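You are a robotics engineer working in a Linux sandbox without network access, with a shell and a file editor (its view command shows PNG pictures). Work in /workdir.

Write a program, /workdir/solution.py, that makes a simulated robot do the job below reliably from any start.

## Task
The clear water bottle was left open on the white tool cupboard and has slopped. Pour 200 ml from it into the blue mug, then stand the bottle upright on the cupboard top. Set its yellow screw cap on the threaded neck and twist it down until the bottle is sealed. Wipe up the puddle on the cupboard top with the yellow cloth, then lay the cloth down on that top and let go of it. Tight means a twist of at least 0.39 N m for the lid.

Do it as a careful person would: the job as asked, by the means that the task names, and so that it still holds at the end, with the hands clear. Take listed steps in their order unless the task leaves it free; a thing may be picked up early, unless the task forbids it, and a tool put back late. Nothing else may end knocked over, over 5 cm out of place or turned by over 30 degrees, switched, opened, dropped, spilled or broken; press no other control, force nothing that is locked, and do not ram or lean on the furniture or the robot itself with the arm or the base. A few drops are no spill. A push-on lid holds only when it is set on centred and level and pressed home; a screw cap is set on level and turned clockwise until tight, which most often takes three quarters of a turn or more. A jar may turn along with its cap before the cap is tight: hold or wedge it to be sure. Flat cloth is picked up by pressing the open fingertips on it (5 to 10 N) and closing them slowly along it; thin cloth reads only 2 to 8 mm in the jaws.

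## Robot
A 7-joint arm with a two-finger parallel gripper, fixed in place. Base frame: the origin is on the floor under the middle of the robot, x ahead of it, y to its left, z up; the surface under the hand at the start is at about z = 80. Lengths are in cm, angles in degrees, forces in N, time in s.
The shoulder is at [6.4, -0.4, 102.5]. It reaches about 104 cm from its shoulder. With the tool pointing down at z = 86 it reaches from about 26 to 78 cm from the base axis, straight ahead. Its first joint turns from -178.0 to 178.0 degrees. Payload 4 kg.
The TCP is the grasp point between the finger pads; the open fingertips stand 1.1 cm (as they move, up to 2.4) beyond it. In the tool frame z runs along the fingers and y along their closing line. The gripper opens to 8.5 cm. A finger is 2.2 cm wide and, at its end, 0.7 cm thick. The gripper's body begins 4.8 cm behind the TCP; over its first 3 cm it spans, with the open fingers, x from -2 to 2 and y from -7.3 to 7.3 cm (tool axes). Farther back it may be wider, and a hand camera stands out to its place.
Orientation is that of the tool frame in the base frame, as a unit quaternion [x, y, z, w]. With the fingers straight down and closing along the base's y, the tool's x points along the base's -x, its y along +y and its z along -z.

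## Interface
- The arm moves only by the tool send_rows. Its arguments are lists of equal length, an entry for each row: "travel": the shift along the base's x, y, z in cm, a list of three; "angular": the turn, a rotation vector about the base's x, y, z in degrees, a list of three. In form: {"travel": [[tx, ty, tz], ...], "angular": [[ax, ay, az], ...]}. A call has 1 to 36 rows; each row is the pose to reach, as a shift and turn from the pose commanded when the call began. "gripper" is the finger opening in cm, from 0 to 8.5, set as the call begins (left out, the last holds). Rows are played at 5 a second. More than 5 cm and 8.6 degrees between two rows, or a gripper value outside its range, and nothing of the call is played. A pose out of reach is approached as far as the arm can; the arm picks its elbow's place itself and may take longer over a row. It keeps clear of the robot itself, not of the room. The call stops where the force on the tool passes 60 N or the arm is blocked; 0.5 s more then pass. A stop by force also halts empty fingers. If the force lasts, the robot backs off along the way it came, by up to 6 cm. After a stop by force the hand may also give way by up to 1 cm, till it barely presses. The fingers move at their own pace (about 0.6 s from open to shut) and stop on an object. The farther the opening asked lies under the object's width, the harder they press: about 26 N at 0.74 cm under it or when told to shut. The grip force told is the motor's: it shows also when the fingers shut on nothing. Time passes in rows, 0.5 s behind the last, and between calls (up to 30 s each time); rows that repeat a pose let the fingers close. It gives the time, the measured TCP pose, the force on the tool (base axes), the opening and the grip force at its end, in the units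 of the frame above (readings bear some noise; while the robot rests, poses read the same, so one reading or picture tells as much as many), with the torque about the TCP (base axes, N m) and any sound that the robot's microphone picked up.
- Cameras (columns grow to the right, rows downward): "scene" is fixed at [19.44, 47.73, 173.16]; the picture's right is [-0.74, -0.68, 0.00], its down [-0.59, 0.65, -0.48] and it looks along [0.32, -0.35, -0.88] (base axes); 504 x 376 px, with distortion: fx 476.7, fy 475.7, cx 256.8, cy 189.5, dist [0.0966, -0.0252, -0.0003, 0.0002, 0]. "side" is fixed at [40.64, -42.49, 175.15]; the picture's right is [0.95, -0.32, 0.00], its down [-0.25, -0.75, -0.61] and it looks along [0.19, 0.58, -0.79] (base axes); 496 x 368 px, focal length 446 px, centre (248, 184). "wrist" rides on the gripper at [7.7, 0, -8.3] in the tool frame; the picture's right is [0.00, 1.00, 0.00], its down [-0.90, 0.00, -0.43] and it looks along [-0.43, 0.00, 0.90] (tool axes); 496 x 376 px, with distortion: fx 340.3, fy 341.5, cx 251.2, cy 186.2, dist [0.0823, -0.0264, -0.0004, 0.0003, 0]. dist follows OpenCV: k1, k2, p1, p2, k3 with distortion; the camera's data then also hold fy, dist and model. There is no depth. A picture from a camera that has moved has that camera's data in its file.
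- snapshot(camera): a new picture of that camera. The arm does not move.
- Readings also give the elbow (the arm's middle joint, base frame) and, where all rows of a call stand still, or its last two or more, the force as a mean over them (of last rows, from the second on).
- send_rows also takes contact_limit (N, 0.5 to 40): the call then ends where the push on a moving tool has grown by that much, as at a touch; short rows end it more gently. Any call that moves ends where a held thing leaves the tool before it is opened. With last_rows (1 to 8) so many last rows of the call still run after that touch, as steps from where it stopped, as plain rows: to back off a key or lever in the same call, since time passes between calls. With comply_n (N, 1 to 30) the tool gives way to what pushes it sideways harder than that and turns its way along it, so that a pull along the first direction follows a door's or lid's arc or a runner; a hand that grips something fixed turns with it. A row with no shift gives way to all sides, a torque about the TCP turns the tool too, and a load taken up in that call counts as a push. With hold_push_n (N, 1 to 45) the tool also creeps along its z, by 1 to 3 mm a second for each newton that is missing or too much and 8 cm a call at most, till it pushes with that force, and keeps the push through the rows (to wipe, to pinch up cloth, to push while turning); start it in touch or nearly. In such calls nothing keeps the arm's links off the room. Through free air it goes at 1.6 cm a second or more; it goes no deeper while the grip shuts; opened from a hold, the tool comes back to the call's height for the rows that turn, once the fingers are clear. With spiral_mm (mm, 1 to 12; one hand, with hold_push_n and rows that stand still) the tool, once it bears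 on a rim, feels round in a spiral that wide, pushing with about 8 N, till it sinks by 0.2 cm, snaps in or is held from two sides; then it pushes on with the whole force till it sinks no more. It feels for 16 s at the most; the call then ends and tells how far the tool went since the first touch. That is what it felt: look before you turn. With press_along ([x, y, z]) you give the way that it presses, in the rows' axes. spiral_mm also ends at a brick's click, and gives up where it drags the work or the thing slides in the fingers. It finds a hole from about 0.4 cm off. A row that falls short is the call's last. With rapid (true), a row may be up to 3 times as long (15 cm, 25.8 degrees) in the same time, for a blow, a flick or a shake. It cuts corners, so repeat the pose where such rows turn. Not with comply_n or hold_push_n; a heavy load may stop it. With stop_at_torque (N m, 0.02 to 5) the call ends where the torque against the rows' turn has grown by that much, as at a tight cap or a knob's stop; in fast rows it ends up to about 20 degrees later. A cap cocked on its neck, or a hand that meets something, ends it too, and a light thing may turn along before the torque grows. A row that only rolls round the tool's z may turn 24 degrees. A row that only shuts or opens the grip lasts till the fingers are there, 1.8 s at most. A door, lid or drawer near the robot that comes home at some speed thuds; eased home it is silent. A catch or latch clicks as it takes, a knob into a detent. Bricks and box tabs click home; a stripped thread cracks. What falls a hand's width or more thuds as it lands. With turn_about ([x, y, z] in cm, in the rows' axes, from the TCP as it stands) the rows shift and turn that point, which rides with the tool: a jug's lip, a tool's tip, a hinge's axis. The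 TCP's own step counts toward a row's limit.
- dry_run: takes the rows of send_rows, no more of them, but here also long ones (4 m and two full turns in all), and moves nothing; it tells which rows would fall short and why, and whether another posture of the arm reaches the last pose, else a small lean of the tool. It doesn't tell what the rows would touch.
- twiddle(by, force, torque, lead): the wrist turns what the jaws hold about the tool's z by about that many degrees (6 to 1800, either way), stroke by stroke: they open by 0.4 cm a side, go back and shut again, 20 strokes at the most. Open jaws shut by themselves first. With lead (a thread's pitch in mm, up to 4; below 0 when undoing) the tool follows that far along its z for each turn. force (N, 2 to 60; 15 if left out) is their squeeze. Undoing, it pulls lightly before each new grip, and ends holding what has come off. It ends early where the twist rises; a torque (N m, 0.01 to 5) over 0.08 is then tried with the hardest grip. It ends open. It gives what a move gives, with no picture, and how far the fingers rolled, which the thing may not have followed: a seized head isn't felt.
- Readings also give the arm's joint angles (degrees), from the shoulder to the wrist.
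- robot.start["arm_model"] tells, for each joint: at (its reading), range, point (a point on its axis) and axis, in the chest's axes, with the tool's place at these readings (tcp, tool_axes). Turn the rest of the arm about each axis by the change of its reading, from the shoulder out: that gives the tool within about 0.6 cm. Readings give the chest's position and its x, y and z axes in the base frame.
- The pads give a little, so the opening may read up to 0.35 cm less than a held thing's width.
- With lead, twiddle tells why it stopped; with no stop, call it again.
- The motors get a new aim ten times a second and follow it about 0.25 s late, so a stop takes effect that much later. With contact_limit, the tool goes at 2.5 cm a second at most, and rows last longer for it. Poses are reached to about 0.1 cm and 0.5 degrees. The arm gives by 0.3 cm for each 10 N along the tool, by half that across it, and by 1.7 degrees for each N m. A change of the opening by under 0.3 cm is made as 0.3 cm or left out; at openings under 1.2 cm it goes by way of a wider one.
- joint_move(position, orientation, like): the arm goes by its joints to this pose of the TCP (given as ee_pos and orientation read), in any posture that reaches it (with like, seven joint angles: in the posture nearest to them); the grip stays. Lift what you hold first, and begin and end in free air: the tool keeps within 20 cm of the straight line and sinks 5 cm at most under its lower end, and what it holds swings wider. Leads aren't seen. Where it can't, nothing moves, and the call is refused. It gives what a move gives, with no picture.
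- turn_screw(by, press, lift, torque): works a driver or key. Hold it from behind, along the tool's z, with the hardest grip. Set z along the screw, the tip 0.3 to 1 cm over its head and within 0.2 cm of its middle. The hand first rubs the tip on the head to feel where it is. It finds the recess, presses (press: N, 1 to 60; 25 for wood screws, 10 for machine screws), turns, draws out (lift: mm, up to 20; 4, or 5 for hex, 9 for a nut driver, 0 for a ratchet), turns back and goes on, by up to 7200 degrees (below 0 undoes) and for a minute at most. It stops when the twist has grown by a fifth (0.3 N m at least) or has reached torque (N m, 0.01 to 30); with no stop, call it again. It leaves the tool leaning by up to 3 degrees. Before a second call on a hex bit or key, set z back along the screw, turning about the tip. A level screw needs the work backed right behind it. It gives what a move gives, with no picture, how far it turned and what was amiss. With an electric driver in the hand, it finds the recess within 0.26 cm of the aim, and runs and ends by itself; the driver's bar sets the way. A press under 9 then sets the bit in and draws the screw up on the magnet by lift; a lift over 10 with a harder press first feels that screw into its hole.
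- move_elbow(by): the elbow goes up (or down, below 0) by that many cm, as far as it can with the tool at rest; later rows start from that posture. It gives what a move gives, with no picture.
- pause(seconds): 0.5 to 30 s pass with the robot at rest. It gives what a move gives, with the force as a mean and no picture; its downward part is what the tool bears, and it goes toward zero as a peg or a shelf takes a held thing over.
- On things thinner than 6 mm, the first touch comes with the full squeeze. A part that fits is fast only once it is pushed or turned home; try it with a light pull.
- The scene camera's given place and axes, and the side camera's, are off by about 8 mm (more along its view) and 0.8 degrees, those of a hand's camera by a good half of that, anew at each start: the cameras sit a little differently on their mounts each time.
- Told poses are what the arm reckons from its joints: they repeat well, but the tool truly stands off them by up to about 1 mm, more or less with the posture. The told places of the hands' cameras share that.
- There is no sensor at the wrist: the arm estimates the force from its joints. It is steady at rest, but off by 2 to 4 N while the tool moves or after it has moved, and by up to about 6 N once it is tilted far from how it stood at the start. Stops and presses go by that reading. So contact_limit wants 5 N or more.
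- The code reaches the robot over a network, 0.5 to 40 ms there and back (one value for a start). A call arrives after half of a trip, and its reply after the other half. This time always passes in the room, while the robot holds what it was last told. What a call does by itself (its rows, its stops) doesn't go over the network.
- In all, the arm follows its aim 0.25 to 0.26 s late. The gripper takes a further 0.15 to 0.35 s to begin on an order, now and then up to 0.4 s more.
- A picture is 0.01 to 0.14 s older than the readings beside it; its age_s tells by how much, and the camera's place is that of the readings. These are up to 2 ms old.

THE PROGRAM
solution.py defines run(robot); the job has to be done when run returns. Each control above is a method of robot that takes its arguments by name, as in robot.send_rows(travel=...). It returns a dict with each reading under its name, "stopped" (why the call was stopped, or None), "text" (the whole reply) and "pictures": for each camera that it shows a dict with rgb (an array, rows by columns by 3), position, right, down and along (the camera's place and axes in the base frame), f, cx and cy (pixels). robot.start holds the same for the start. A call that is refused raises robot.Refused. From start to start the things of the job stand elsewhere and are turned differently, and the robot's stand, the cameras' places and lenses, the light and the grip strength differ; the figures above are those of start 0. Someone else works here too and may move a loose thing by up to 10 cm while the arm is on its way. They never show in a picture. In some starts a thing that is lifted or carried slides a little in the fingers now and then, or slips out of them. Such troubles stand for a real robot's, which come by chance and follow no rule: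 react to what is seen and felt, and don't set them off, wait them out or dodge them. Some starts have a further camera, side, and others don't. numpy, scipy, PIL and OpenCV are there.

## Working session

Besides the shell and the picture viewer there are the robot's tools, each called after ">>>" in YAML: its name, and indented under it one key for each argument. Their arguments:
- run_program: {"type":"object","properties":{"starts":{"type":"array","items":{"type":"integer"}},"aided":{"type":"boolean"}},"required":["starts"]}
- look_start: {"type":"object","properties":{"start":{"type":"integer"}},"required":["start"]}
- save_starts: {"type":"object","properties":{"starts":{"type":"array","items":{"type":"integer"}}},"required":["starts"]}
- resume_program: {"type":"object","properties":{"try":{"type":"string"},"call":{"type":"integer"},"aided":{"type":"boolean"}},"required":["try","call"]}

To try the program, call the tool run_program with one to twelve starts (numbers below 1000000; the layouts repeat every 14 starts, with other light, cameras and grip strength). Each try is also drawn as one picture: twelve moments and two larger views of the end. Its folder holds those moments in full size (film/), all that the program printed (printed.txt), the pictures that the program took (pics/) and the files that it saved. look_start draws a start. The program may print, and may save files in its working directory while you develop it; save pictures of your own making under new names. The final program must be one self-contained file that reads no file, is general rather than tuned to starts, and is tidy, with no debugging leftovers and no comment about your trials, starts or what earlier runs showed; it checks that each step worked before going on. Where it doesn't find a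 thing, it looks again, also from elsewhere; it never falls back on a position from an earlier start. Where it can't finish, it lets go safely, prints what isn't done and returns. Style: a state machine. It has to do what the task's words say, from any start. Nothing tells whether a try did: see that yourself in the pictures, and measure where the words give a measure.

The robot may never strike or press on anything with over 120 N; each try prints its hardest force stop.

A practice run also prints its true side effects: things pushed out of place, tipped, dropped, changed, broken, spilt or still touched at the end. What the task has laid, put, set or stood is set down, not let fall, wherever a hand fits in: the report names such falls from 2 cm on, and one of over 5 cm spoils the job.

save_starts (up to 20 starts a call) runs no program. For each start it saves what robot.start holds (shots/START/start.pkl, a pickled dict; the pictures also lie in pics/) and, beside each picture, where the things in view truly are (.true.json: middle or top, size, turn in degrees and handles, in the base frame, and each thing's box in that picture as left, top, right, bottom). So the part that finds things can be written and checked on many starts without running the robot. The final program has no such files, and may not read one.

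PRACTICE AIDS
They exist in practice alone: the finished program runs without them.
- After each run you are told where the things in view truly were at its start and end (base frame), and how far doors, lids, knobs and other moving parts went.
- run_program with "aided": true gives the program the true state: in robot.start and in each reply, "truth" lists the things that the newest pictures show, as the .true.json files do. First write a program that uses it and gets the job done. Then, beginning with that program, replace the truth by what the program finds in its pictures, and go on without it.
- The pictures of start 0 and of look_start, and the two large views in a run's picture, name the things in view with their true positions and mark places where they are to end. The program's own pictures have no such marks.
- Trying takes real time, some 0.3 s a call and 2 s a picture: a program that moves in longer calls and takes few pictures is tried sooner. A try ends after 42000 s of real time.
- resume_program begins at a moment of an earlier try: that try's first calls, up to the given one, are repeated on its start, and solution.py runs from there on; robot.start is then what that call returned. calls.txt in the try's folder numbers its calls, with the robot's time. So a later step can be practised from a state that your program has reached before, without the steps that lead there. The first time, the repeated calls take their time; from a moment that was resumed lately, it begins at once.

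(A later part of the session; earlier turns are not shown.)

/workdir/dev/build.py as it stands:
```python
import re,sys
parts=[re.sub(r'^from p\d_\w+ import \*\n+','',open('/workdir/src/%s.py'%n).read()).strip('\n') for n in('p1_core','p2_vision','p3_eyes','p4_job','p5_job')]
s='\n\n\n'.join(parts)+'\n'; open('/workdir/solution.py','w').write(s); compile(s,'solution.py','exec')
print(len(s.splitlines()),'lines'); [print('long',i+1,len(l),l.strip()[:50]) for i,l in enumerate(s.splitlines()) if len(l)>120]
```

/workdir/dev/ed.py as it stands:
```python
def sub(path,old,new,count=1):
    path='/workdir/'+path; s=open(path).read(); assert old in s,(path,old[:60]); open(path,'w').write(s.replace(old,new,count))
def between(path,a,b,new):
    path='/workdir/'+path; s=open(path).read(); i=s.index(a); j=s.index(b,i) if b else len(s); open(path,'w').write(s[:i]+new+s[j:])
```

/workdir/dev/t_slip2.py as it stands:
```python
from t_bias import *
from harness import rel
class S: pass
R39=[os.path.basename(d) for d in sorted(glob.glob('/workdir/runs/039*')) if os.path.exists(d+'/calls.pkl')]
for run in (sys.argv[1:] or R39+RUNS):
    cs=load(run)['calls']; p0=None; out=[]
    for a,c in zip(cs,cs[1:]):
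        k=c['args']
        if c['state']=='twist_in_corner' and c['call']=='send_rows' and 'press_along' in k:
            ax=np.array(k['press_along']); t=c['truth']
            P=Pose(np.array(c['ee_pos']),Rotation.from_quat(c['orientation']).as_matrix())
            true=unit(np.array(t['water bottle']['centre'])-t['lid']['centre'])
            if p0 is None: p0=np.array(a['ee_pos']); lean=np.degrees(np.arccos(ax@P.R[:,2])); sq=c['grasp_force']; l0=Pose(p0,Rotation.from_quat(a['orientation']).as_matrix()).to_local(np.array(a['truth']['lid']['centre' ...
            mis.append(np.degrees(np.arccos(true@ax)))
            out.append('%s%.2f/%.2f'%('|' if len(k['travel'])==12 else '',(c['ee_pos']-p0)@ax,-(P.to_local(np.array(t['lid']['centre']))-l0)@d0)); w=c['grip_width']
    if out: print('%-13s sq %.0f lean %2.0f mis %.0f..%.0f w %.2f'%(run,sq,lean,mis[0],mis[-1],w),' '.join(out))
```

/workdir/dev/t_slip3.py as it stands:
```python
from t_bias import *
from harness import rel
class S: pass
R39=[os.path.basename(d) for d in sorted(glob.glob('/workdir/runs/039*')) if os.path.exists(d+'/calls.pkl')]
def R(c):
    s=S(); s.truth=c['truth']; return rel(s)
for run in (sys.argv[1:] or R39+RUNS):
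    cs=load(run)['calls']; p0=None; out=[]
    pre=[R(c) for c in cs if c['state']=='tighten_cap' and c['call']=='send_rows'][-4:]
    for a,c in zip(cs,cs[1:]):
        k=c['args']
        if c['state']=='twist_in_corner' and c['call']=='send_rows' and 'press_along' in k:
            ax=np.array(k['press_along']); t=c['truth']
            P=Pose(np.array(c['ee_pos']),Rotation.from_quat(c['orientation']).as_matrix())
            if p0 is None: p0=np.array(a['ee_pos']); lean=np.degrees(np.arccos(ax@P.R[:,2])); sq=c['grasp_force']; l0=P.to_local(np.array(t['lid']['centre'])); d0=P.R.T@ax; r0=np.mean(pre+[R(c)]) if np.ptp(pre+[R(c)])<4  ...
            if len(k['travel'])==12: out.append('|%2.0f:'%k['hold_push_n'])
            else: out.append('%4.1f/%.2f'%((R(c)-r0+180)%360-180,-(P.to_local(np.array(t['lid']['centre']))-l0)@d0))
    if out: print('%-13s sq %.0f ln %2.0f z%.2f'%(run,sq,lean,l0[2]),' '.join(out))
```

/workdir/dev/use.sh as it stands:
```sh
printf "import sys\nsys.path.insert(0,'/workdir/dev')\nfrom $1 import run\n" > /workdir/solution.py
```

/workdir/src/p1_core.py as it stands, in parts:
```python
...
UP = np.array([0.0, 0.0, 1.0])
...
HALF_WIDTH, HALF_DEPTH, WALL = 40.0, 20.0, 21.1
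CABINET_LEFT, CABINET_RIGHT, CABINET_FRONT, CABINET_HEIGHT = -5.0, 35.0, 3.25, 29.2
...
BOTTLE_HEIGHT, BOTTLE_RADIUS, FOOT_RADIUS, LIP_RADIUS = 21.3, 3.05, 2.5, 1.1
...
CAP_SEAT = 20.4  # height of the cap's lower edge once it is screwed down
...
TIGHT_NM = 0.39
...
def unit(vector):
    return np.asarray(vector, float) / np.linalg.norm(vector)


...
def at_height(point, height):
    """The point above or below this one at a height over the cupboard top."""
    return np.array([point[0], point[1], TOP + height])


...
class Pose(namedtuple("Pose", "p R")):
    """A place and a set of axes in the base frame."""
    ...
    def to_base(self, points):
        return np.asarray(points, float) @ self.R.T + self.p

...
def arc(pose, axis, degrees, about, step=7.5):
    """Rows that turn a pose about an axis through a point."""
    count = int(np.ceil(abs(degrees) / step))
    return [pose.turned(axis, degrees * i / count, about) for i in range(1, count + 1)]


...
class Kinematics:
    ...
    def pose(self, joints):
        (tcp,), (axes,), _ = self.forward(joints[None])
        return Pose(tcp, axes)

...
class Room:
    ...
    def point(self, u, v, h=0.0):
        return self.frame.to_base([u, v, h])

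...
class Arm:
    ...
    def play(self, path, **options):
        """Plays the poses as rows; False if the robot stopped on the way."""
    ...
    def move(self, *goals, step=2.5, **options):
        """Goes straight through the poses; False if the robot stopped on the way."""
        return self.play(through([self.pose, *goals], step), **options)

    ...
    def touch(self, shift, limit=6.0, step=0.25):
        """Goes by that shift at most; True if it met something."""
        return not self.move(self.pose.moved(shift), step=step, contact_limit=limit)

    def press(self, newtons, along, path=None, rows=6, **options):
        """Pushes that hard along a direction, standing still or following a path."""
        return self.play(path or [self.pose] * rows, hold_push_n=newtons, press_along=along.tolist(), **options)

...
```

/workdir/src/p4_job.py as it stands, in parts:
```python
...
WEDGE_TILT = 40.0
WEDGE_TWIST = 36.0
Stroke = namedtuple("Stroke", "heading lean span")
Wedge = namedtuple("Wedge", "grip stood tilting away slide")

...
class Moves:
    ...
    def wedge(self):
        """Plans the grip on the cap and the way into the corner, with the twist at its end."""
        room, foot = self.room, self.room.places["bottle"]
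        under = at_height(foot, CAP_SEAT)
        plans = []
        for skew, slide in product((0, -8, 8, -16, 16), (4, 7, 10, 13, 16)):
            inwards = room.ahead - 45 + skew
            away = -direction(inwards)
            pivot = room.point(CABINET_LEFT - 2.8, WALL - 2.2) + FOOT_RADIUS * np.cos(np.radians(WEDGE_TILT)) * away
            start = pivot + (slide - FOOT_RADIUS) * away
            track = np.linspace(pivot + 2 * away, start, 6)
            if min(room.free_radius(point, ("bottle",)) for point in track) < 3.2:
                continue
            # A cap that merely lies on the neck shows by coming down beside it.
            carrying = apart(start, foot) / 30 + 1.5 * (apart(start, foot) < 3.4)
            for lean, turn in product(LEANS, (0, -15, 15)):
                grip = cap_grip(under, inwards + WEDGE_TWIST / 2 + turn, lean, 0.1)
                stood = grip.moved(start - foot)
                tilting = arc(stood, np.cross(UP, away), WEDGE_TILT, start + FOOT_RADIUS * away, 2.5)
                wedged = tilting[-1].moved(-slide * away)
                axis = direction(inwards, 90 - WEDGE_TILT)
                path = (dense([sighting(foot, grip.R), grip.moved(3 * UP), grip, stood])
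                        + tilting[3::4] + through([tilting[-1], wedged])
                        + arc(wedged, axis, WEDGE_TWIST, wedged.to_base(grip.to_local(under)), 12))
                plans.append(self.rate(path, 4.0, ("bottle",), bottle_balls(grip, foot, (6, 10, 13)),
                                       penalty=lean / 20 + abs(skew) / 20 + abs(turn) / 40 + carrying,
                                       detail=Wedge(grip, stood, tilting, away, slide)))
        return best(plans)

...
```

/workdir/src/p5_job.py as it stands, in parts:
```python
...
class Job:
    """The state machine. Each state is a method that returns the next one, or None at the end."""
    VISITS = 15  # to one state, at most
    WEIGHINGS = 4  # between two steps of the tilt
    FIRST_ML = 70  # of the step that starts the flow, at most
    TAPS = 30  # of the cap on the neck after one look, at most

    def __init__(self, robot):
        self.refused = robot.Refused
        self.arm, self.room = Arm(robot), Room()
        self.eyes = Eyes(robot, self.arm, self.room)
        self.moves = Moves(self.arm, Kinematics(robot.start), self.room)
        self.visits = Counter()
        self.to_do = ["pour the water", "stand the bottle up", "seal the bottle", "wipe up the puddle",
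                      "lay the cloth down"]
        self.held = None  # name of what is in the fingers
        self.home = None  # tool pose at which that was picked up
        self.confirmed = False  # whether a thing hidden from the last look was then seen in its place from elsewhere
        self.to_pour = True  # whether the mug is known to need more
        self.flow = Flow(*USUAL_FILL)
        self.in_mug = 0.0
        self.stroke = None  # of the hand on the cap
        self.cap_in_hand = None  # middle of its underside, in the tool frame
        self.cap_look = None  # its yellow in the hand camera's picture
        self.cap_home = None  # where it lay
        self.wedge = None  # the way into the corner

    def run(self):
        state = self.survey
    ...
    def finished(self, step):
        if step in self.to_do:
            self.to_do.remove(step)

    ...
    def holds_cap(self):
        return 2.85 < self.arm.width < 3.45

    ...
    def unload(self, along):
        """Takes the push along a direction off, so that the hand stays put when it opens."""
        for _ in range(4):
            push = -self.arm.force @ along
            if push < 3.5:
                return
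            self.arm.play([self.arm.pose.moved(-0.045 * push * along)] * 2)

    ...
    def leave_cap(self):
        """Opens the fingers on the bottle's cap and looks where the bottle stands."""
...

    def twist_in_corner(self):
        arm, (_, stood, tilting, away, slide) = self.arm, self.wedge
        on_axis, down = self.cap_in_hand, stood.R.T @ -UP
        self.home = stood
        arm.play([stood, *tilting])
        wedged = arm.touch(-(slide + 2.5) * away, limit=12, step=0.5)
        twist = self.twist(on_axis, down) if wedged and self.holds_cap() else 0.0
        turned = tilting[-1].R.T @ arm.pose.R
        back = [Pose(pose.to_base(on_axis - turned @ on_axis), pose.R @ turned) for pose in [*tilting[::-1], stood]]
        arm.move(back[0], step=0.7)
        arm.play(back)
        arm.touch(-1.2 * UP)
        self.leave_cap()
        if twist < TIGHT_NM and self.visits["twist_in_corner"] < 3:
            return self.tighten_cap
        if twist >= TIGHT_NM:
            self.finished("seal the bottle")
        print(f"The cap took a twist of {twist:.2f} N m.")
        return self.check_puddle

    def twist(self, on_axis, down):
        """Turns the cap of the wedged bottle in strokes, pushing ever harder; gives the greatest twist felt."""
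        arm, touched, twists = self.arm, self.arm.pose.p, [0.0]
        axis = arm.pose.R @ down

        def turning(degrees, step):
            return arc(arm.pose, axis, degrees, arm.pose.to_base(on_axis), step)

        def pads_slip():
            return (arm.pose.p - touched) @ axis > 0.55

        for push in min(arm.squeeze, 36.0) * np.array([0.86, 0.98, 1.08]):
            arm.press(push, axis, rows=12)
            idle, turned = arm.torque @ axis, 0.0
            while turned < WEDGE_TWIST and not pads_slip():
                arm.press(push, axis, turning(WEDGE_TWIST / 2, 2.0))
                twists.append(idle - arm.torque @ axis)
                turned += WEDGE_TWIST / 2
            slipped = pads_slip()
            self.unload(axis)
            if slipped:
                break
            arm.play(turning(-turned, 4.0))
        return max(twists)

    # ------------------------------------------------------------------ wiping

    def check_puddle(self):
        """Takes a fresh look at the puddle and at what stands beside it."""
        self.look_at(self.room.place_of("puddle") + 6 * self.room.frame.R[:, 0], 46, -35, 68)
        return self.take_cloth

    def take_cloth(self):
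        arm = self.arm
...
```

```bash
cd /workdir; cp -r src src_bak7; python3 - <<'E'
import sys; sys.path.insert(0,'dev'); from ed import *
sub('src/p4_job.py','Wedge = namedtuple("Wedge", "grip stood tilting away slide")','Wedge = namedtuple("Wedge", "grip stood tilting away slide nook")')
sub('src/p4_job.py',"""        under = at_height(foot, CAP_SEAT)
        plans = []
""","""        under = at_height(foot, CAP_SEAT)
        nook = room.point(CABINET_LEFT - 2.8, WALL - 2.2, FOOT_RADIUS * np.sin(np.radians(WEDGE_TILT)))
        plans = []
""")
sub('src/p4_job.py',"pivot = room.point(CABINET_LEFT - 2.8, WALL - 2.2) + FOOT_RADIUS","pivot = at_height(nook, 0) + FOOT_RADIUS")
sub('src/p4_job.py',"detail=Wedge(grip, stood, tilting, away, slide)))","detail=Wedge(grip, stood, tilting, away, slide, nook)))")
between('src/p5_job.py',"    def twist_in_corner(self):","    # ------------------------------------------------------------------ wiping",'''    def twist_in_corner(self):
        arm, (_, stood, tilting, away, slide, nook) = self.arm, self.wedge
        on_axis = self.cap_in_hand
        self.home = stood
        arm.play([stood, *tilting])
        if arm.touch(-(slide + 2.5) * away, limit=12, step=0.5) and self.holds_cap():
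            self.tightness = max(self.tightness, self.twist(on_axis, nook))
        turned = tilting[-1].R.T @ arm.pose.R
        back = [Pose(pose.to_base(on_axis - turned @ on_axis), pose.R @ turned) for pose in [*tilting[::-1], stood]]
        arm.move(back[0], step=0.7)
        arm.play(back)
        arm.touch(-1.2 * UP)
        self.leave_cap()
        if self.tightness < 1.15 * TIGHT_NM and self.visits["twist_in_corner"] < 3:
            return self.tighten_cap
        if self.tightness >= TIGHT_NM:
            self.finished("seal the bottle")
        print(f"The cap took a twist of {self.tightness:.2f} N m.")
        return self.check_puddle

    def twist(self, on_axis, foot):
        """Turns the cap of the wedged bottle in strokes; gives the greatest twist felt. The corner holds the bottle
        the better the harder it is pushed in, so the push grows until the pads begin to slide down the cap."""
        arm, twists, unslid = self.arm, [0.0], None

        def to_foot():
            return foot - arm.pose.to_base(on_axis)

        def turning(degrees, step):
            return arc(arm.pose, unit(to_foot()), degrees, arm.pose.to_base(on_axis), step)

        for push in self.PUSHES:
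            arm.press(push, unit(to_foot()), rows=12)
            axis, unslid = unit(to_foot()), unslid or np.linalg.norm(to_foot())
            idle, turned, slid = arm.torque @ axis, 0.0, False
            while turned < WEDGE_TWIST and not slid:
                arm.press(push, axis, turning(WEDGE_TWIST / 2, 2.0))
                twists.append(idle - arm.torque @ axis)
                turned, slid = turned + WEDGE_TWIST / 2, np.linalg.norm(to_foot()) < unslid - 0.4
            self.unload(axis)
            if slid:
                break
            arm.play(turning(-turned, 4.0))
        return max(twists)

''')
sub('src/p5_job.py',"""    TAPS = 30  # of the cap on the neck after one look, at most
""","""    TAPS = 30  # of the cap on the neck after one look, at most
    PUSHES = 21.0, 24.0, 27.0, 30.0, 33.0  # N of the bottle into the corner, while its cap is twisted
""")
sub('src/p5_job.py',"""        self.wedge = None  # the way into the corner
""","""        self.wedge = None  # the way into the corner
        self.tightness = 0.0  # the greatest twist that the cap has taken
""")
E
grep -n "def between" -A8 dev/ed.py; sed -n 533,585p src/p5_job.py; grep -n "def unit" -A3 src/p1_core.py; grep -n "def arc" -A8 src/p1_core.py
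```

```text
3:def between(path,a,b,new):
4-    path='/workdir/'+path; s=open(path).read(); i=s.index(a); j=s.index(b,i) if b else len(s); open(path,'w').write(s[:i]+new+s[j:])
        self.eyes.current.pop("bottle", None)
        return self.put_cap_back

    def twist_in_corner(self):
        arm, (_, stood, tilting, away, slide, nook) = self.arm, self.wedge
        on_axis = self.cap_in_hand
        self.home = stood
        arm.play([stood, *tilting])
        if arm.touch(-(slide + 2.5) * away, limit=12, step=0.5) and self.holds_cap():
            self.tightness = max(self.tightness, self.twist(on_axis, nook))
        turned = tilting[-1].R.T @ arm.pose.R
        back = [Pose(pose.to_base(on_axis - turned @ on_axis), pose.R @ turned) for pose in [*tilting[::-1], stood]]
        arm.move(back[0], step=0.7)
        arm.play(back)
        arm.touch(-1.2 * UP)
        self.leave_cap()
        if self.tightness < 1.15 * TIGHT_NM and self.visits["twist_in_corner"] < 3:
            return self.tighten_cap
        if self.tightness >= TIGHT_NM:
            self.finished("seal the bottle")
        print(f"The cap took a twist of {self.tightness:.2f} N m.")
        return self.check_puddle

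    def twist(self, on_axis, foot):
        """Turns the cap of the wedged bottle in strokes; gives the greatest twist felt. The corner holds the bottle
        the better the harder it is pushed in, so the push grows until the pads begin to slide down the cap."""
        arm, twists, unslid = self.arm, [0.0], None

        def to_foot():
            return foot - arm.pose.to_base(on_axis)

        def turning(degrees, step):
            return arc(arm.pose, unit(to_foot()), degrees, arm.pose.to_base(on_axis), step)

        for push in self.PUSHES:
            arm.press(push, unit(to_foot()), rows=12)
            axis, unslid = unit(to_foot()), unslid or np.linalg.norm(to_foot())
            idle, turned, slid = arm.torque @ axis, 0.0, False
            while turned < WEDGE_TWIST and not slid:
                arm.press(push, axis, turning(WEDGE_TWIST / 2, 2.0))
                twists.append(idle - arm.torque @ axis)
                turned, slid = turned + WEDGE_TWIST / 2, np.linalg.norm(to_foot()) < unslid - 0.4
            self.unload(axis)
            if slid:
                break
            arm.play(turning(-turned, 4.0))
        return max(twists)

    # ------------------------------------------------------------------ wiping

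    def check_puddle(self):
        """Takes a fresh look at the puddle and at what stands beside it."""
        self.look_at(self.room.place_of("puddle") + 6 * self.room.frame.R[:, 0], 46, -35, 68)
53:def unit(vector):
54-    return np.asarray(vector, float) / np.linalg.norm(vector)
55-
56-
156:def arc(pose, axis, degrees, about, step=7.5):
157-    """Rows that turn a pose about an axis through a point."""
158-    count = int(np.ceil(abs(degrees) / step))
159-    return [pose.turned(axis, degrees * i / count, about) for i in range(1, count + 1)]
160-
161-
162-# ------------------------------------------------------- the arm and the room
163-
164-class Kinematics:
```

```bash
cd /workdir; sh dev/use.sh stage1
```

```text
(no output)
```

>>> run_program:
  starts: [2012,0,4,44,22,2009]
  aided: true

```text
start 2012: the program ran to its end; ended at 404 s after 227 calls; force stops 0; side effects: none; picture: runs/073_start2012/film.png
truly, at the start (base frame, cm): water bottle middle [61.9, 24.9, 90.6], turned 119.0 degrees; mug middle [49.4, 40.4, 84.7], turned -30.0 degrees; tool cupboard top top [61.2, 7.5, 80.0], turned -45.0 degrees; microfibre cloth middle [39.0, 19.4, 80.3], its own corners [[55.3, 19.2, 80.5], [39.9, 35.4, 80.3], [23.4, 19.9, 80.4], [38.9, 3.7, 80.3]], 100% lying open
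truly, at the end (base frame, cm): water bottle middle [53.7, 27.7, 90.6], turned -66.0 degrees; mug middle [49.4, 40.4, 84.7], turned -30.0 degrees; tool cupboard top top [61.2, 7.5, 80.0], turned -45.0 degrees; microfibre cloth middle [37.8, 18.4, 81.9], its own corners [[39.3, 18.4, 80.3], [33.4, 21.5, 80.3], [27.6, 21.3, 80.3], [38.0, 13.2, 80.8]], 30% lying open; top left parts cabinet drawer middle [69.0, 14.6, 103.4], slid to 0.0 (shut 0.0, open 12.5); nut middle [68.2, 12.1, 91.3], turned -110.0 degrees; lid middle [53.7, 27.7, 101.0], turned 135.0 degrees; middle left parts cabinet drawer middle [69.0, 14.6, 93.7], slid to 0.0 (shut 0.0, open 12.5); top second parts cabinet drawer middle [75.9, 7.8, 103.4], slid to 0.0 (shut 0.0, open 12.5); washer middle [75.0, 5.2, 91.0], turned -110.0 degrees; middle second parts cabinet drawer middle [75.9, 7.8, 93.7], slid to 0.0 (shut 0.0, open 12.5); bottom left parts cabinet drawer middle [69.0, 14.6, 84.0], slid to 0.0 (shut 0.0, open 12.5); nut middle [68.2, 12.1, 81.6], turned -110.0 degrees; bottom second parts cabinet drawer middle [75.9, 7.8, 84.0], slid to 0.0 (shut 0.0, open 12.5); washer middle [75.0, 5.2, 81.3], turned -110.0 degrees; masking tape middle [69.3, -15.6, 81.2], turned 135.0 degrees
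truly, parts that move: top left parts cabinet drawer slides from 0 (shut) to 125 (open) mm: 0 at the start, 0 to 0 on the way, 0 at the end; top second parts cabinet drawer slides from 0 (shut) to 125 (open) mm: 0 at the start, 0 to 0 on the way, 0 at the end; middle left parts cabinet drawer slides from 0 (shut) to 125 (open) mm: 0 at the start, 0 to 0 on the way, 0 at the end; middle second parts cabinet drawer slides from 0 (shut) to 125 (open) mm: 0 at the start, 0 to 0 on the way, 0 at the end; top third parts cabinet drawer slides from 0 (shut) to 125 (open) mm: 0 at the start, 0 to 0 on the way, 0 at the end; bottom left parts cabinet drawer slides from 0 (shut) to 125 (open) mm: 0 at the start, 0 to 0 on the way, 0 at the end; middle third parts cabinet drawer slides from 0 (shut) to 125 (open) mm: 0 at the start, 0 to 0 on the way, 0 at the end; bottom second parts cabinet drawer slides from 0 (shut) to 125 (open) mm: 0 at the start, 0 to 0 on the way, 0 at the end
The mug holds 197 ml.
The cap took a twist of 0.70 N m.
The job is done.
survey / take_bottle / pour / stand_bottle / check_mug / take_bottle / pour / stand_bottle / check_mug / take_cap / set_cap / cap_is_on / thread_cap / tighten_cap / twist_in_corner / check_puddle / take_cloth / wipe / lay_cloth / check_top

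start 0: the program ran to its end; ended at 396 s after 221 calls; force stops 0; side effects: none; picture: runs/073_start0/film.png
truly, at the start (base frame, cm): water bottle middle [65.1, 31.9, 90.6], turned 70.0 degrees; mug middle [52.3, 46.0, 84.7], turned -53.0 degrees; tool cupboard top top [64.8, 11.0, 80.0], turned -45.0 degrees; microfibre cloth middle [42.5, 23.0, 80.3], its own corners [[58.9, 22.7, 80.5], [43.4, 38.9, 80.3], [27.0, 23.4, 80.4], [42.4, 7.2, 80.3]], 100% lying open
truly, at the end (base frame, cm): water bottle middle [63.2, 29.3, 90.6], turned -155.0 degrees; mug middle [52.3, 46.0, 84.7], turned -53.0 degrees; tool cupboard top top [64.8, 11.0, 80.0], turned -45.0 degrees; microfibre cloth middle [39.6, 22.4, 81.9], its own corners [[45.0, 21.5, 80.3], [35.7, 25.2, 80.4], [30.3, 26.2, 80.3], [41.4, 16.1, 80.7]], 31% lying open; top left parts cabinet drawer middle [72.5, 18.2, 103.4], slid to 0.0 (shut 0.0, open 12.5); nut middle [71.7, 15.6, 91.3], turned -110.0 degrees; middle left parts cabinet drawer middle [72.5, 18.2, 93.7], slid to 0.0 (shut 0.0, open 12.5); lid middle [63.2, 29.3, 101.0], turned 6.0 degrees; top second parts cabinet drawer middle [79.4, 11.3, 103.4], slid to 0.0 (shut 0.0, open 12.5); middle second parts cabinet drawer middle [79.4, 11.3, 93.7], slid to 0.0 (shut 0.0, open 12.5); nut middle [71.7, 15.6, 81.6], turned -110.0 degrees; bottom left parts cabinet drawer middle [72.5, 18.2, 84.0], slid to 0.0 (shut 0.0, open 12.5); masking tape middle [72.8, -12.0, 81.2], turned 135.0 degrees; bottom second parts cabinet drawer middle [79.4, 11.3, 84.0], slid to 0.0 (shut 0.0, open 12.5); washer middle [78.6, 8.8, 81.3], turned -110.0 degrees; top third parts cabinet drawer middle [86.2, 4.4, 103.4], slid to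 0.0 (shut 0.0, open 12.5)
truly, parts that move: top left parts cabinet drawer slides from 0 (shut) to 125 (open) mm: 0 at the start, 0 to 0 on the way, 0 at the end; middle left parts cabinet drawer slides from 0 (shut) to 125 (open) mm: 0 at the start, 0 to 0 on the way, 0 at the end; top second parts cabinet drawer slides from 0 (shut) to 125 (open) mm: 0 at the start, 0 to 0 on the way, 0 at the end; middle second parts cabinet drawer slides from 0 (shut) to 125 (open) mm: 0 at the start, 0 to 0 on the way, 0 at the end; top third parts cabinet drawer slides from 0 (shut) to 125 (open) mm: 0 at the start, 0 to 0 on the way, 0 at the end; bottom left parts cabinet drawer slides from 0 (shut) to 125 (open) mm: 0 at the start, 0 to 0 on the way, 0 at the end; middle third parts cabinet drawer slides from 0 (shut) to 125 (open) mm: 0 at the start, 0 to 0 on the way, 0 at the end; bottom second parts cabinet drawer slides from 0 (shut) to 125 (open) mm: 0 at the start, 0 to 0 on the way, 0 at the end
The mug holds 199 ml.
The cap took a twist of 0.58 N m.
The job is done.
survey / take_bottle / pour / stand_bottle / check_mug / take_bottle / pour / stand_bottle / check_mug / take_cap / set_cap / cap_is_on / thread_cap / tighten_cap / twist_in_corner / check_puddle / take_cloth / wipe / lay_cloth / check_top

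start 4: the program ran to its end; ended at 467 s after 263 calls; force stops 0; side effects: none; picture: runs/073_start4/film.png
truly, at the start (base frame, cm): water bottle middle [57.6, 32.0, 90.6], turned 70.0 degrees; mug middle [44.0, 38.8, 84.7], turned 140.0 degrees; tool cupboard top top [61.2, 7.5, 80.0], turned -45.0 degrees; microfibre cloth middle [39.0, 19.4, 80.3], its own corners [[55.3, 19.2, 80.5], [39.9, 35.4, 80.3], [23.4, 19.9, 80.4], [38.9, 3.7, 80.3]], 100% lying open; top left parts cabinet drawer middle [69.0, 14.6, 103.4], slid to 0.0 (shut 0.0, open 12.5); middle left parts cabinet drawer middle [69.0, 14.6, 93.7], slid to 0.0 (shut 0.0, open 12.5); nut middle [68.2, 12.1, 91.3], turned -110.0 degrees; lid middle [55.2, 7.1, 80.6], turned 135.0 degrees; top second parts cabinet drawer middle [75.9, 7.8, 103.4], slid to 0.0 (shut 0.0, open 12.5); bottom left parts cabinet drawer middle [69.0, 14.6, 84.0], slid to 0.0 (shut 0.0, open 12.5)
truly, at the end (base frame, cm): water bottle middle [59.7, 26.0, 90.6], turned -112.0 degrees; mug middle [44.0, 38.8, 84.7], turned 140.0 degrees; tool cupboard top top [61.2, 7.5, 80.0], turned -45.0 degrees; microfibre cloth middle [36.3, 19.2, 81.9], its own corners [[41.7, 19.3, 80.3], [35.0, 22.9, 80.5], [26.7, 22.1, 80.3], [35.0, 13.2, 80.3]], 31% lying open; top left parts cabinet drawer middle [69.0, 14.6, 103.4], slid to 0.0 (shut 0.0, open 12.5); nut middle [68.2, 12.1, 91.3], turned -110.0 degrees; middle left parts cabinet drawer middle [69.0, 14.6, 93.7], slid to 0.0 (shut 0.0, open 12.5); lid middle [59.7, 26.0, 101.0], turned 11.0 degrees; top second parts cabinet drawer middle [75.9, 7.8, 103.4], slid to 0.0 (shut 0.0, open 12.5); washer middle [75.0, 5.2, 91.0], turned -110.0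 degrees; middle second parts cabinet drawer middle [75.9, 7.8, 93.7], slid to 0.0 (shut 0.0, open 12.5); bottom left parts cabinet drawer middle [69.0, 14.6, 84.0], slid to 0.0 (shut 0.0, open 12.5); nut middle [68.2, 12.1, 81.6], turned -110.0 degrees; bottom second parts cabinet drawer middle [75.9, 7.8, 84.0], slid to 0.0 (shut 0.0, open 12.5); nut middle [70.4, 17.7, 81.6], turned -135.0 degrees; washer middle [75.0, 5.2, 81.3], turned -110.0 degrees
truly, parts that move: top left parts cabinet drawer slides from 0 (shut) to 125 (open) mm: 0 at the start, 0 to 0 on the way, 0 at the end; middle left parts cabinet drawer slides from 0 (shut) to 125 (open) mm: 0 at the start, 0 to 0 on the way, 0 at the end; top second parts cabinet drawer slides from 0 (shut) to 125 (open) mm: 0 at the start, 0 to 0 on the way, 0 at the end; bottom left parts cabinet drawer slides from 0 (shut) to 125 (open) mm: 0 at the start, 0 to 0 on the way, 0 at the end; middle second parts cabinet drawer slides from 0 (shut) to 125 (open) mm: 0 at the start, 0 to 0 on the way, 0 at the end; top third parts cabinet drawer slides from 0 (shut) to 125 (open) mm: 0 at the start, 0 to 0 on the way, 0 at the end; middle third parts cabinet drawer slides from 0 (shut) to 125 (open) mm: 0 at the start, 0 to 0 on the way, 0 at the end; bottom second parts cabinet drawer slides from 0 (shut) to 125 (open) mm: 0 at the start, 0 to 0 on the way, 0 at the end
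The mug holds 206 ml.
The cap took a twist of 0.52 N m.
The job is done.
survey / take_bottle / save_bottle / take_bottle / pour / stand_bottle / check_mug / take_bottle / save_bottle / take_bottle / pour / stand_bottle / check_mug / take_cap / set_cap / cap_is_on / thread_cap / tighten_cap / twist_in_corner / check_puddle / take_cloth / wipe / lay_cloth / check_top

start 44: the program ran to its end; ended at 504 s after 298 calls; force stops 0; side effects: none; picture: runs/073_start44/film.png
truly, at the start (base frame, cm): water bottle middle [88.0, 18.0, 90.6], turned 70.0 degrees; mug middle [73.5, 34.3, 84.7], turned -71.0 degrees; tool cupboard top top [86.0, 4.0, 80.0], turned -45.0 degrees; microfibre cloth middle [63.7, 15.9, 80.3], its own corners [[80.1, 15.7, 80.5], [64.6, 31.9, 80.3], [48.2, 16.3, 80.4], [63.6, 0.1, 80.3]], 100% lying open
truly, at the end (base frame, cm): water bottle middle [83.5, 22.4, 90.6], turned -73.0 degrees; mug middle [73.5, 34.3, 84.7], turned -71.0 degrees; tool cupboard top top [86.0, 4.0, 80.0], turned -45.0 degrees; microfibre cloth middle [62.0, 16.1, 81.7], its own corners [[68.7, 15.0, 80.5], [62.7, 20.8, 80.3], [56.0, 20.2, 80.3], [62.6, 5.7, 81.1]], 34% lying open; masking tape middle [94.0, -19.1, 81.2], turned 135.0 degrees; top left parts cabinet drawer middle [93.7, 11.1, 103.4], slid to 0.0 (shut 0.0, open 12.5); middle left parts cabinet drawer middle [93.7, 11.1, 93.7], slid to 0.0 (shut 0.0, open 12.5); top second parts cabinet drawer middle [100.6, 4.2, 103.4], slid to 0.0 (shut 0.0, open 12.5); middle second parts cabinet drawer middle [100.6, 4.2, 93.7], slid to 0.0 (shut 0.0, open 12.5); lid middle [83.5, 22.4, 101.0], turned 115.0 degrees; nut middle [92.9, 8.6, 81.6], turned -110.0 degrees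; bottom left parts cabinet drawer middle [93.7, 11.1, 84.0], slid to 0.0 (shut 0.0, open 12.5); top third parts cabinet drawer middle [107.5, -2.6, 103.4], slid to 0.0 (shut 0.0, open 12.5); washer middle [99.8, 1.7, 81.3], turned -110.0 degrees; bottom second parts cabinet drawer middle [100.6, 4.2, 84.0], slid to 0.0 (shut 0.0, open 12.5); middle third parts cabinet drawer middle [107.5, -2.6, 93.7], slid to 0.0 (shut 0.0, open 12.5)
truly, parts that move: top left parts cabinet drawer slides from 0 (shut) to 125 (open) mm: 0 at the start, 0 to 0 on the way, 0 at the end; middle left parts cabinet drawer slides from 0 (shut) to 125 (open) mm: 0 at the start, 0 to 0 on the way, 0 at the end; top second parts cabinet drawer slides from 0 (shut) to 125 (open) mm: 0 at the start, 0 to 0 on the way, 0 at the end; middle second parts cabinet drawer slides from 0 (shut) to 125 (open) mm: 0 at the start, 0 to 0 on the way, 0 at the end; bottom left parts cabinet drawer slides from 0 (shut) to 125 (open) mm: 0 at the start, 0 to 0 on the way, 0 at the end; top third parts cabinet drawer slides from 0 (shut) to 125 (open) mm: 0 at the start, 0 to 0 on the way, 0 at the end; middle third parts cabinet drawer slides from 0 (shut) to 125 (open) mm: 0 at the start, 0 to 0 on the way, 0 at the end; bottom second parts cabinet drawer slides from 0 (shut) to 125 (open) mm: 0 at the start, 0 to 0 on the way, 0 at the end
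The mug holds 199 ml.
The cap took a twist of 0.64 N m.
The job is done.
survey / take_bottle / pour / stand_bottle / check_mug / take_bottle / pour / stand_bottle / check_mug / take_cap / set_cap / cap_is_on / thread_cap / tighten_cap / twist_in_corner / check_puddle / take_cloth / wipe / lay_cloth / check_top

start 22: the program ran to its end; ended at 443 s after 259 calls; force stops 0; side effects: none; picture: runs/073_start22/film.png
truly, at the start (base frame, cm): water bottle middle [53.9, 62.9, 90.6], turned 49.0 degrees; mug middle [29.5, 62.6, 84.7], turned 140.0 degrees; tool cupboard top top [63.0, 48.6, 80.0], turned 0.0 degrees; microfibre cloth middle [38.8, 41.3, 80.3], its own corners [[50.6, 52.7, 80.5], [28.2, 53.2, 80.3], [27.5, 30.6, 80.4], [49.9, 30.1, 80.3]], 100% lying open
truly, at the end (base frame, cm): water bottle middle [48.3, 60.2, 90.6], turned -142.0 degrees; mug middle [29.5, 62.6, 84.7], turned 140.0 degrees; tool cupboard top top [63.0, 48.6, 80.0], turned 0.0 degrees; microfibre cloth middle [37.3, 38.5, 82.1], its own corners [[41.3, 42.7, 80.3], [34.4, 42.6, 80.3], [30.6, 39.4, 80.3], [41.1, 34.4, 80.3]], 28% lying open; masking tape middle [85.0, 38.0, 81.2], turned 180.0 degrees; top left parts cabinet drawer middle [63.5, 59.1, 103.4], slid to 0.0 (shut 0.0, open 12.5); middle left parts cabinet drawer middle [63.5, 59.1, 93.7], slid to 0.0 (shut 0.0, open 12.5); top second parts cabinet drawer middle [73.2, 59.1, 103.4], slid to 0.0 (shut 0.0, open 12.5); middle second parts cabinet drawer middle [73.2, 59.1, 93.7], slid to 0.0 (shut 0.0, open 12.5); lid middle [48.3, 60.2, 101.0], turned 127.0 degrees; nut middle [64.7, 56.7, 81.6], turned -65.0 degrees; bottom left parts cabinet drawer middle [63.5, 59.1, 84.0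], slid to 0.0 (shut 0.0, open 12.5); top third parts cabinet drawer middle [82.9, 59.1, 103.4], slid to 0.0 (shut 0.0, open 12.5); washer middle [74.4, 56.7, 81.3], turned -65.0 degrees; bottom second parts cabinet drawer middle [73.2, 59.1, 84.0], slid to 0.0 (shut 0.0, open 12.5); middle third parts cabinet drawer middle [82.9, 59.1, 93.7], slid to 0.0 (shut 0.0, open 12.5)
truly, parts that move: top left parts cabinet drawer slides from 0 (shut) to 125 (open) mm: 0 at the start, 0 to 0 on the way, 0 at the end; middle left parts cabinet drawer slides from 0 (shut) to 125 (open) mm: 0 at the start, 0 to 0 on the way, 0 at the end; top second parts cabinet drawer slides from 0 (shut) to 125 (open) mm: 0 at the start, 0 to 0 on the way, 0 at the end; middle second parts cabinet drawer slides from 0 (shut) to 125 (open) mm: 0 at the start, 0 to 0 on the way, 0 at the end; top third parts cabinet drawer slides from 0 (shut) to 125 (open) mm: 0 at the start, 0 to 0 on the way, 0 at the end; bottom left parts cabinet drawer slides from 0 (shut) to 125 (open) mm: 0 at the start, 0 to 0 on the way, 0 at the end; middle third parts cabinet drawer slides from 0 (shut) to 125 (open) mm: 0 at the start, 0 to 0 on the way, 0 at the end; bottom second parts cabinet drawer slides from 0 (shut) to 125 (open) mm: 0 at the start, 0 to 0 on the way, 0 at the end
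The mug holds 205 ml.
The cap took a twist of 0.56 N m.
The job is done.
survey / take_bottle / pour / stand_bottle / check_mug / take_bottle / save_bottle / take_bottle / pour / stand_bottle / check_mug / take_cap / set_cap / cap_is_on / thread_cap / tighten_cap / twist_in_corner / check_puddle / take_cloth / wipe / lay_cloth / check_top

start 2009: the program ran to its end; ended at 434 s after 233 calls; force stops 0; side effects: none; picture: runs/073_start2009/film.png
truly, at the start (base frame, cm): water bottle middle [63.5, 32.7, 90.6], turned -74.0 degrees; mug middle [47.7, 44.2, 84.7], turned 158.0 degrees; tool cupboard top top [61.2, 14.6, 80.0], turned -45.0 degrees; microfibre cloth middle [39.0, 26.5, 80.3], its own corners [[55.3, 26.3, 80.5], [39.9, 42.5, 80.3], [23.4, 26.9, 80.4], [38.9, 10.7, 80.3]], 100% lying open; top left parts cabinet drawer middle [69.0, 21.7, 103.4], slid to 0.0 (shut 0.0, open 12.5); top second parts cabinet drawer middle [75.9, 14.8, 103.4], slid to 0.0 (shut 0.0, open 12.5); lid middle [55.2, 14.1, 80.6], turned 135.0 degrees; middle left parts cabinet drawer middle [69.0, 21.7, 93.7], slid to 0.0 (shut 0.0, open 12.5); masking tape middle [69.3, -8.5, 81.2], turned 135.0 degrees; top third parts cabinet drawer middle [82.7, 8.0, 103.4], slid to 0.0 (shut 0.0, open 12.5); washer middle [75.0, 12.3, 91.0], turned -110.0 degrees; middle second parts cabinet drawer middle [75.9, 14.8, 93.7], slid to 0.0 (shut 0.0, open 12.5)
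truly, at the end (base frame, cm): water bottle middle [56.7, 32.8, 90.6], turned 157.0 degrees; mug middle [47.7, 44.2, 84.7], turned 158.0 degrees; tool cupboard top top [61.2, 14.6, 80.0], turned -45.0 degrees; microfibre cloth middle [37.3, 24.9, 82.3], its own corners [[41.9, 26.9, 80.3], [37.6, 31.9, 80.4], [35.2, 30.3, 80.5], [36.7, 19.4, 80.3]], 24% lying open; top left parts cabinet drawer middle [69.0, 21.7, 103.4], slid to 0.0 (shut 0.0, open 12.5); lid middle [56.7, 32.8, 101.0], turned -7.0 degrees; middle left parts cabinet drawer middle [69.0, 21.7, 93.7], slid to 0.0 (shut 0.0, open 12.5); top second parts cabinet drawer middle [75.9, 14.8, 103.4], slid to 0.0 (shut 0.0, open 12.5); middle second parts cabinet drawer middle [75.9, 14.8, 93.7], slid to 0.0 (shut 0.0, open 12.5); nut middle [68.2, 19.2, 81.6], turned -110.0 degrees; bottom left parts cabinet drawer middle [69.0, 21.7, 84.0], slid to 0.0 (shut 0.0, open 12.5); masking tape middle [69.3, -8.5, 81.2], turned 135.0 degrees; bottom second parts cabinet drawer middle [75.9, 14.8, 84.0], slid to 0.0 (shut 0.0, open 12.5); washer middle [75.0, 12.3, 81.3], turned -110.0 degrees; top third parts cabinet drawer middle [82.7, 8.0, 103.4], slid to 0.0 (shut 0.0, open 12.5); middle third parts cabinet drawer middle [82.7, 8.0, 93.7], slid to 0.0 (shut 0.0, open 12.5)
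truly, parts that move: top left parts cabinet drawer slides from 0 (shut) to 125 (open) mm: 0 at the start, 0 to 0 on the way, 0 at the end; top second parts cabinet drawer slides from 0 (shut) to 125 (open) mm: 0 at the start, 0 to 0 on the way, 0 at the end; middle left parts cabinet drawer slides from 0 (shut) to 125 (open) mm: 0 at the start, 0 to 0 on the way, 0 at the end; top third parts cabinet drawer slides from 0 (shut) to 125 (open) mm: 0 at the start, 0 to 0 on the way, 0 at the end; middle second parts cabinet drawer slides from 0 (shut) to 125 (open) mm: 0 at the start, 0 to 0 on the way, 0 at the end; bottom left parts cabinet drawer slides from 0 (shut) to 125 (open) mm: 0 at the start, 0 to 0 on the way, 0 at the end; bottom second parts cabinet drawer slides from 0 (shut) to 125 (open) mm: 0 at the start, 0 to 0 on the way, 0 at the end; middle third parts cabinet drawer slides from 0 (shut) to 125 (open) mm: 0 at the start, 0 to 0 on the way, 0 at the end
The mug holds 203 ml.
The cap took a twist of 0.68 N m.
The job is done.
survey / take_bottle / pour / stand_bottle / check_mug / take_bottle / pour / stand_bottle / check_mug / take_cap / set_cap / cap_is_on / thread_cap / tighten_cap / twist_in_corner / check_puddle / take_cloth / wipe / lay_cloth / check_top
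```

```bash
cd /workdir; cp solution_061.py solution.py; R=$(ls -d runs/073_* | xargs -n1 basename); for r in $R; do echo $r; grep -h "twist\|!" runs/$r/log.txt | cut -c1-140; done; cd dev; python3 t_slip3.py $R; python3 t_slip2.py $R | cut -c1-50
```

```text
073_start0
   twist 0.58 squeeze 26
twist_in_corner #152-177 t=294 cpu=0 | mug 0.26 tape 0.26 bottle 0.07 REL -161.0 lid z 101.0
073_start2009
   twist 0.68 squeeze 34
twist_in_corner #161-188 t=333 cpu=0 | mug 0.36 bottle 0.17 REL 164.0 lid z 101.0
073_start2012
   twist 0.70 squeeze 36
twist_in_corner #154-183 t=296 cpu=0 | mug 0.20 tape 0.16 bottle 0.13 REL 159.0 lid z 101.0
073_start22
   twist 0.56 squeeze 37
twist_in_corner #174-215 t=338 cpu=0 | mug 0.06 tape 0.20 bottle 0.18 REL 91.0 lid z 101.0
073_start4
   ! 7 joint_move refused: it found no way there; nothing moved [-37. -10.  -0. 108. -38.  94. 108.]
   twist 0.52 squeeze 26
twist_in_corner #199-219 t=359 cpu=0 | mug 0.10 tape 0.11 bottle 0.23 REL -123.0 lid z 101.0
073_start44
   twist 0.64 squeeze 40
twist_in_corner #212-254 t=402 cpu=0 | mug 0.16 tape 0.22 bottle 0.10 REL 172.0 lid z 101.0
073_start0    sq 26 ln 21 z1.72 |21:  7.9/-0.06 11.9/-0.03 |24: 13.0/0.02 12.8/0.05 |27: 14.2/0.11 14.3/0.17 |30: 15.5/0.25
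073_start2009 sq 34 ln 11 z1.75 |21: 10.4/-0.06  9.9/-0.04 |24: 12.2/-0.03 11.9/-0.08 |27: 14.6/0.11 14.8/0.11 |30: 16.0/0.23 16.5/0.41
073_start2012 sq 37 ln 12 z1.80 |21:  8.0/0.08 11.1/0.08 |24: 12.2/0.14 14.0/0.13 |27: 14.0/0.23 15.5/0.30 |30: 15.9/0.66
073_start22   sq 37 ln 22 z1.88 |21:  9.8/0.08  9.8/0.04 |24: 13.0/0.13 11.9/0.11 |27: 16.7/0.18 15.4/0.18 |30: 16.7/0.21 17.5/0.23 |33: 17.3/0.40
073_start4    sq 27 ln 10 z1.86 |21:  8.3/0.01 10.7/0.01 |24: 13.3/0.08 13.3/0.15 |27: 13.8/0.36
073_start44   sq 41 ln 34 z1.84 |21: 10.6/0.04 10.4/0.08 |24: 13.1/0.06 11.8/0.05 |27: 14.4/0.08 14.2/0.06 |30: 14.7/0.14 14.3/0.14 |33: 14.6/0.18 16.7/0.20
073_start0    sq 26 lean 21 mis 2..2 w 3.17 |0.01/
073_start2009 sq 34 lean 11 mis 1..1 w 3.17 |0.03/
073_start2012 sq 37 lean 12 mis 1..1 w 3.16 |0.09/
073_start22   sq 37 lean 22 mis 2..1 w 3.12 |0.05/
073_start4    sq 27 lean 10 mis 0..0 w 3.13 |0.02/
073_start44   sq 41 lean 34 mis 2..2 w 3.12 |0.09/
```

```bash
cd /workdir && python3 dev/build.py && wc -l solution.py && awk 'length>120' solution.py | wc -l && diff solution_061.py solution.py | head -200
```

```text
2003 lines
2003 solution.py
0
1062c1062
< Wedge = namedtuple("Wedge", "grip stood tilting away slide")
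---
> Wedge = namedtuple("Wedge", "grip stood tilting away slide nook")
1300a1301
>         nook = room.point(CABINET_LEFT - 2.8, WALL - 2.2, FOOT_RADIUS * np.sin(np.radians(WEDGE_TILT)))
1305c1306
<             pivot = room.point(CABINET_LEFT - 2.8, WALL - 2.2) + FOOT_RADIUS * np.cos(np.radians(WEDGE_TILT)) * away
---
>             pivot = at_height(nook, 0) + FOOT_RADIUS * np.cos(np.radians(WEDGE_TILT)) * away
1323c1324
<                                        detail=Wedge(grip, stood, tilting, away, slide)))
---
>                                        detail=Wedge(grip, stood, tilting, away, slide, nook)))
1367a1369
>     PUSHES = 21.0, 24.0, 27.0, 30.0, 33.0  # N of the bottle into the corner, while its cap is twisted
1387a1390
>         self.tightness = 0.0  # the greatest twist that the cap has taken
1891,1892c1894,1895
<         arm, (_, stood, tilting, away, slide) = self.arm, self.wedge
<         on_axis, down = self.cap_in_hand, stood.R.T @ -UP
---
>         arm, (_, stood, tilting, away, slide, nook) = self.arm, self.wedge
>         on_axis = self.cap_in_hand
1895,1896c1898,1899
<         wedged = arm.touch(-(slide + 2.5) * away, limit=12, step=0.5)
<         twist = self.twist(on_axis, down) if wedged and self.holds_cap() else 0.0
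---
>         if arm.touch(-(slide + 2.5) * away, limit=12, step=0.5) and self.holds_cap():
>             self.tightness = max(self.tightness, self.twist(on_axis, nook))
1903c1906
<         if twist < TIGHT_NM and self.visits["twist_in_corner"] < 3:
---
>         if self.tightness < 1.15 * TIGHT_NM and self.visits["twist_in_corner"] < 3:
1905c1908
<         if twist >= TIGHT_NM:
---
>         if self.tightness >= TIGHT_NM:
1907c1910
<         print(f"The cap took a twist of {twist:.2f} N m.")
---
>         print(f"The cap took a twist of {self.tightness:.2f} N m.")
1910,1913c1913,1916
<     def twist(self, on_axis, down):
<         """Turns the cap of the wedged bottle in strokes, pushing ever harder; gives the greatest twist felt."""
<         arm, touched, twists = self.arm, self.arm.pose.p, [0.0]
<         axis = arm.pose.R @ down
---
>     def twist(self, on_axis, foot):
>         """Turns the cap of the wedged bottle in strokes; gives the greatest twist felt. The corner holds the bottle
>         the better the harder it is pushed in, so the push grows until the pads begin to slide down the cap."""
>         arm, twists, unslid = self.arm, [0.0], None
1915,1916c1918,1919
<         def turning(degrees, step):
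<             return arc(arm.pose, axis, degrees, arm.pose.to_base(on_axis), step)
---
>         def to_foot():
>             return foot - arm.pose.to_base(on_axis)
1918,1919c1921,1922
<         def pads_slip():
<             return (arm.pose.p - touched) @ axis > 0.55
---
>         def turning(degrees, step):
>             return arc(arm.pose, unit(to_foot()), degrees, arm.pose.to_base(on_axis), step)
1921,1924c1924,1928
<         for push in min(arm.squeeze, 36.0) * np.array([0.86, 0.98, 1.08]):
<             arm.press(push, axis, rows=12)
<             idle, turned = arm.torque @ axis, 0.0
<             while turned < WEDGE_TWIST and not pads_slip():
---
>         for push in self.PUSHES:
>             arm.press(push, unit(to_foot()), rows=12)
>             axis, unslid = unit(to_foot()), unslid or np.linalg.norm(to_foot())
>             idle, turned, slid = arm.torque @ axis, 0.0, False
>             while turned < WEDGE_TWIST and not slid:
1927,1928c1931
<                 turned += WEDGE_TWIST / 2
<             slipped = pads_slip()
---
>                 turned, slid = turned + WEDGE_TWIST / 2, np.linalg.norm(to_foot()) < unslid - 0.4
1930c1933
<             if slipped:
---
>             if slid:
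```

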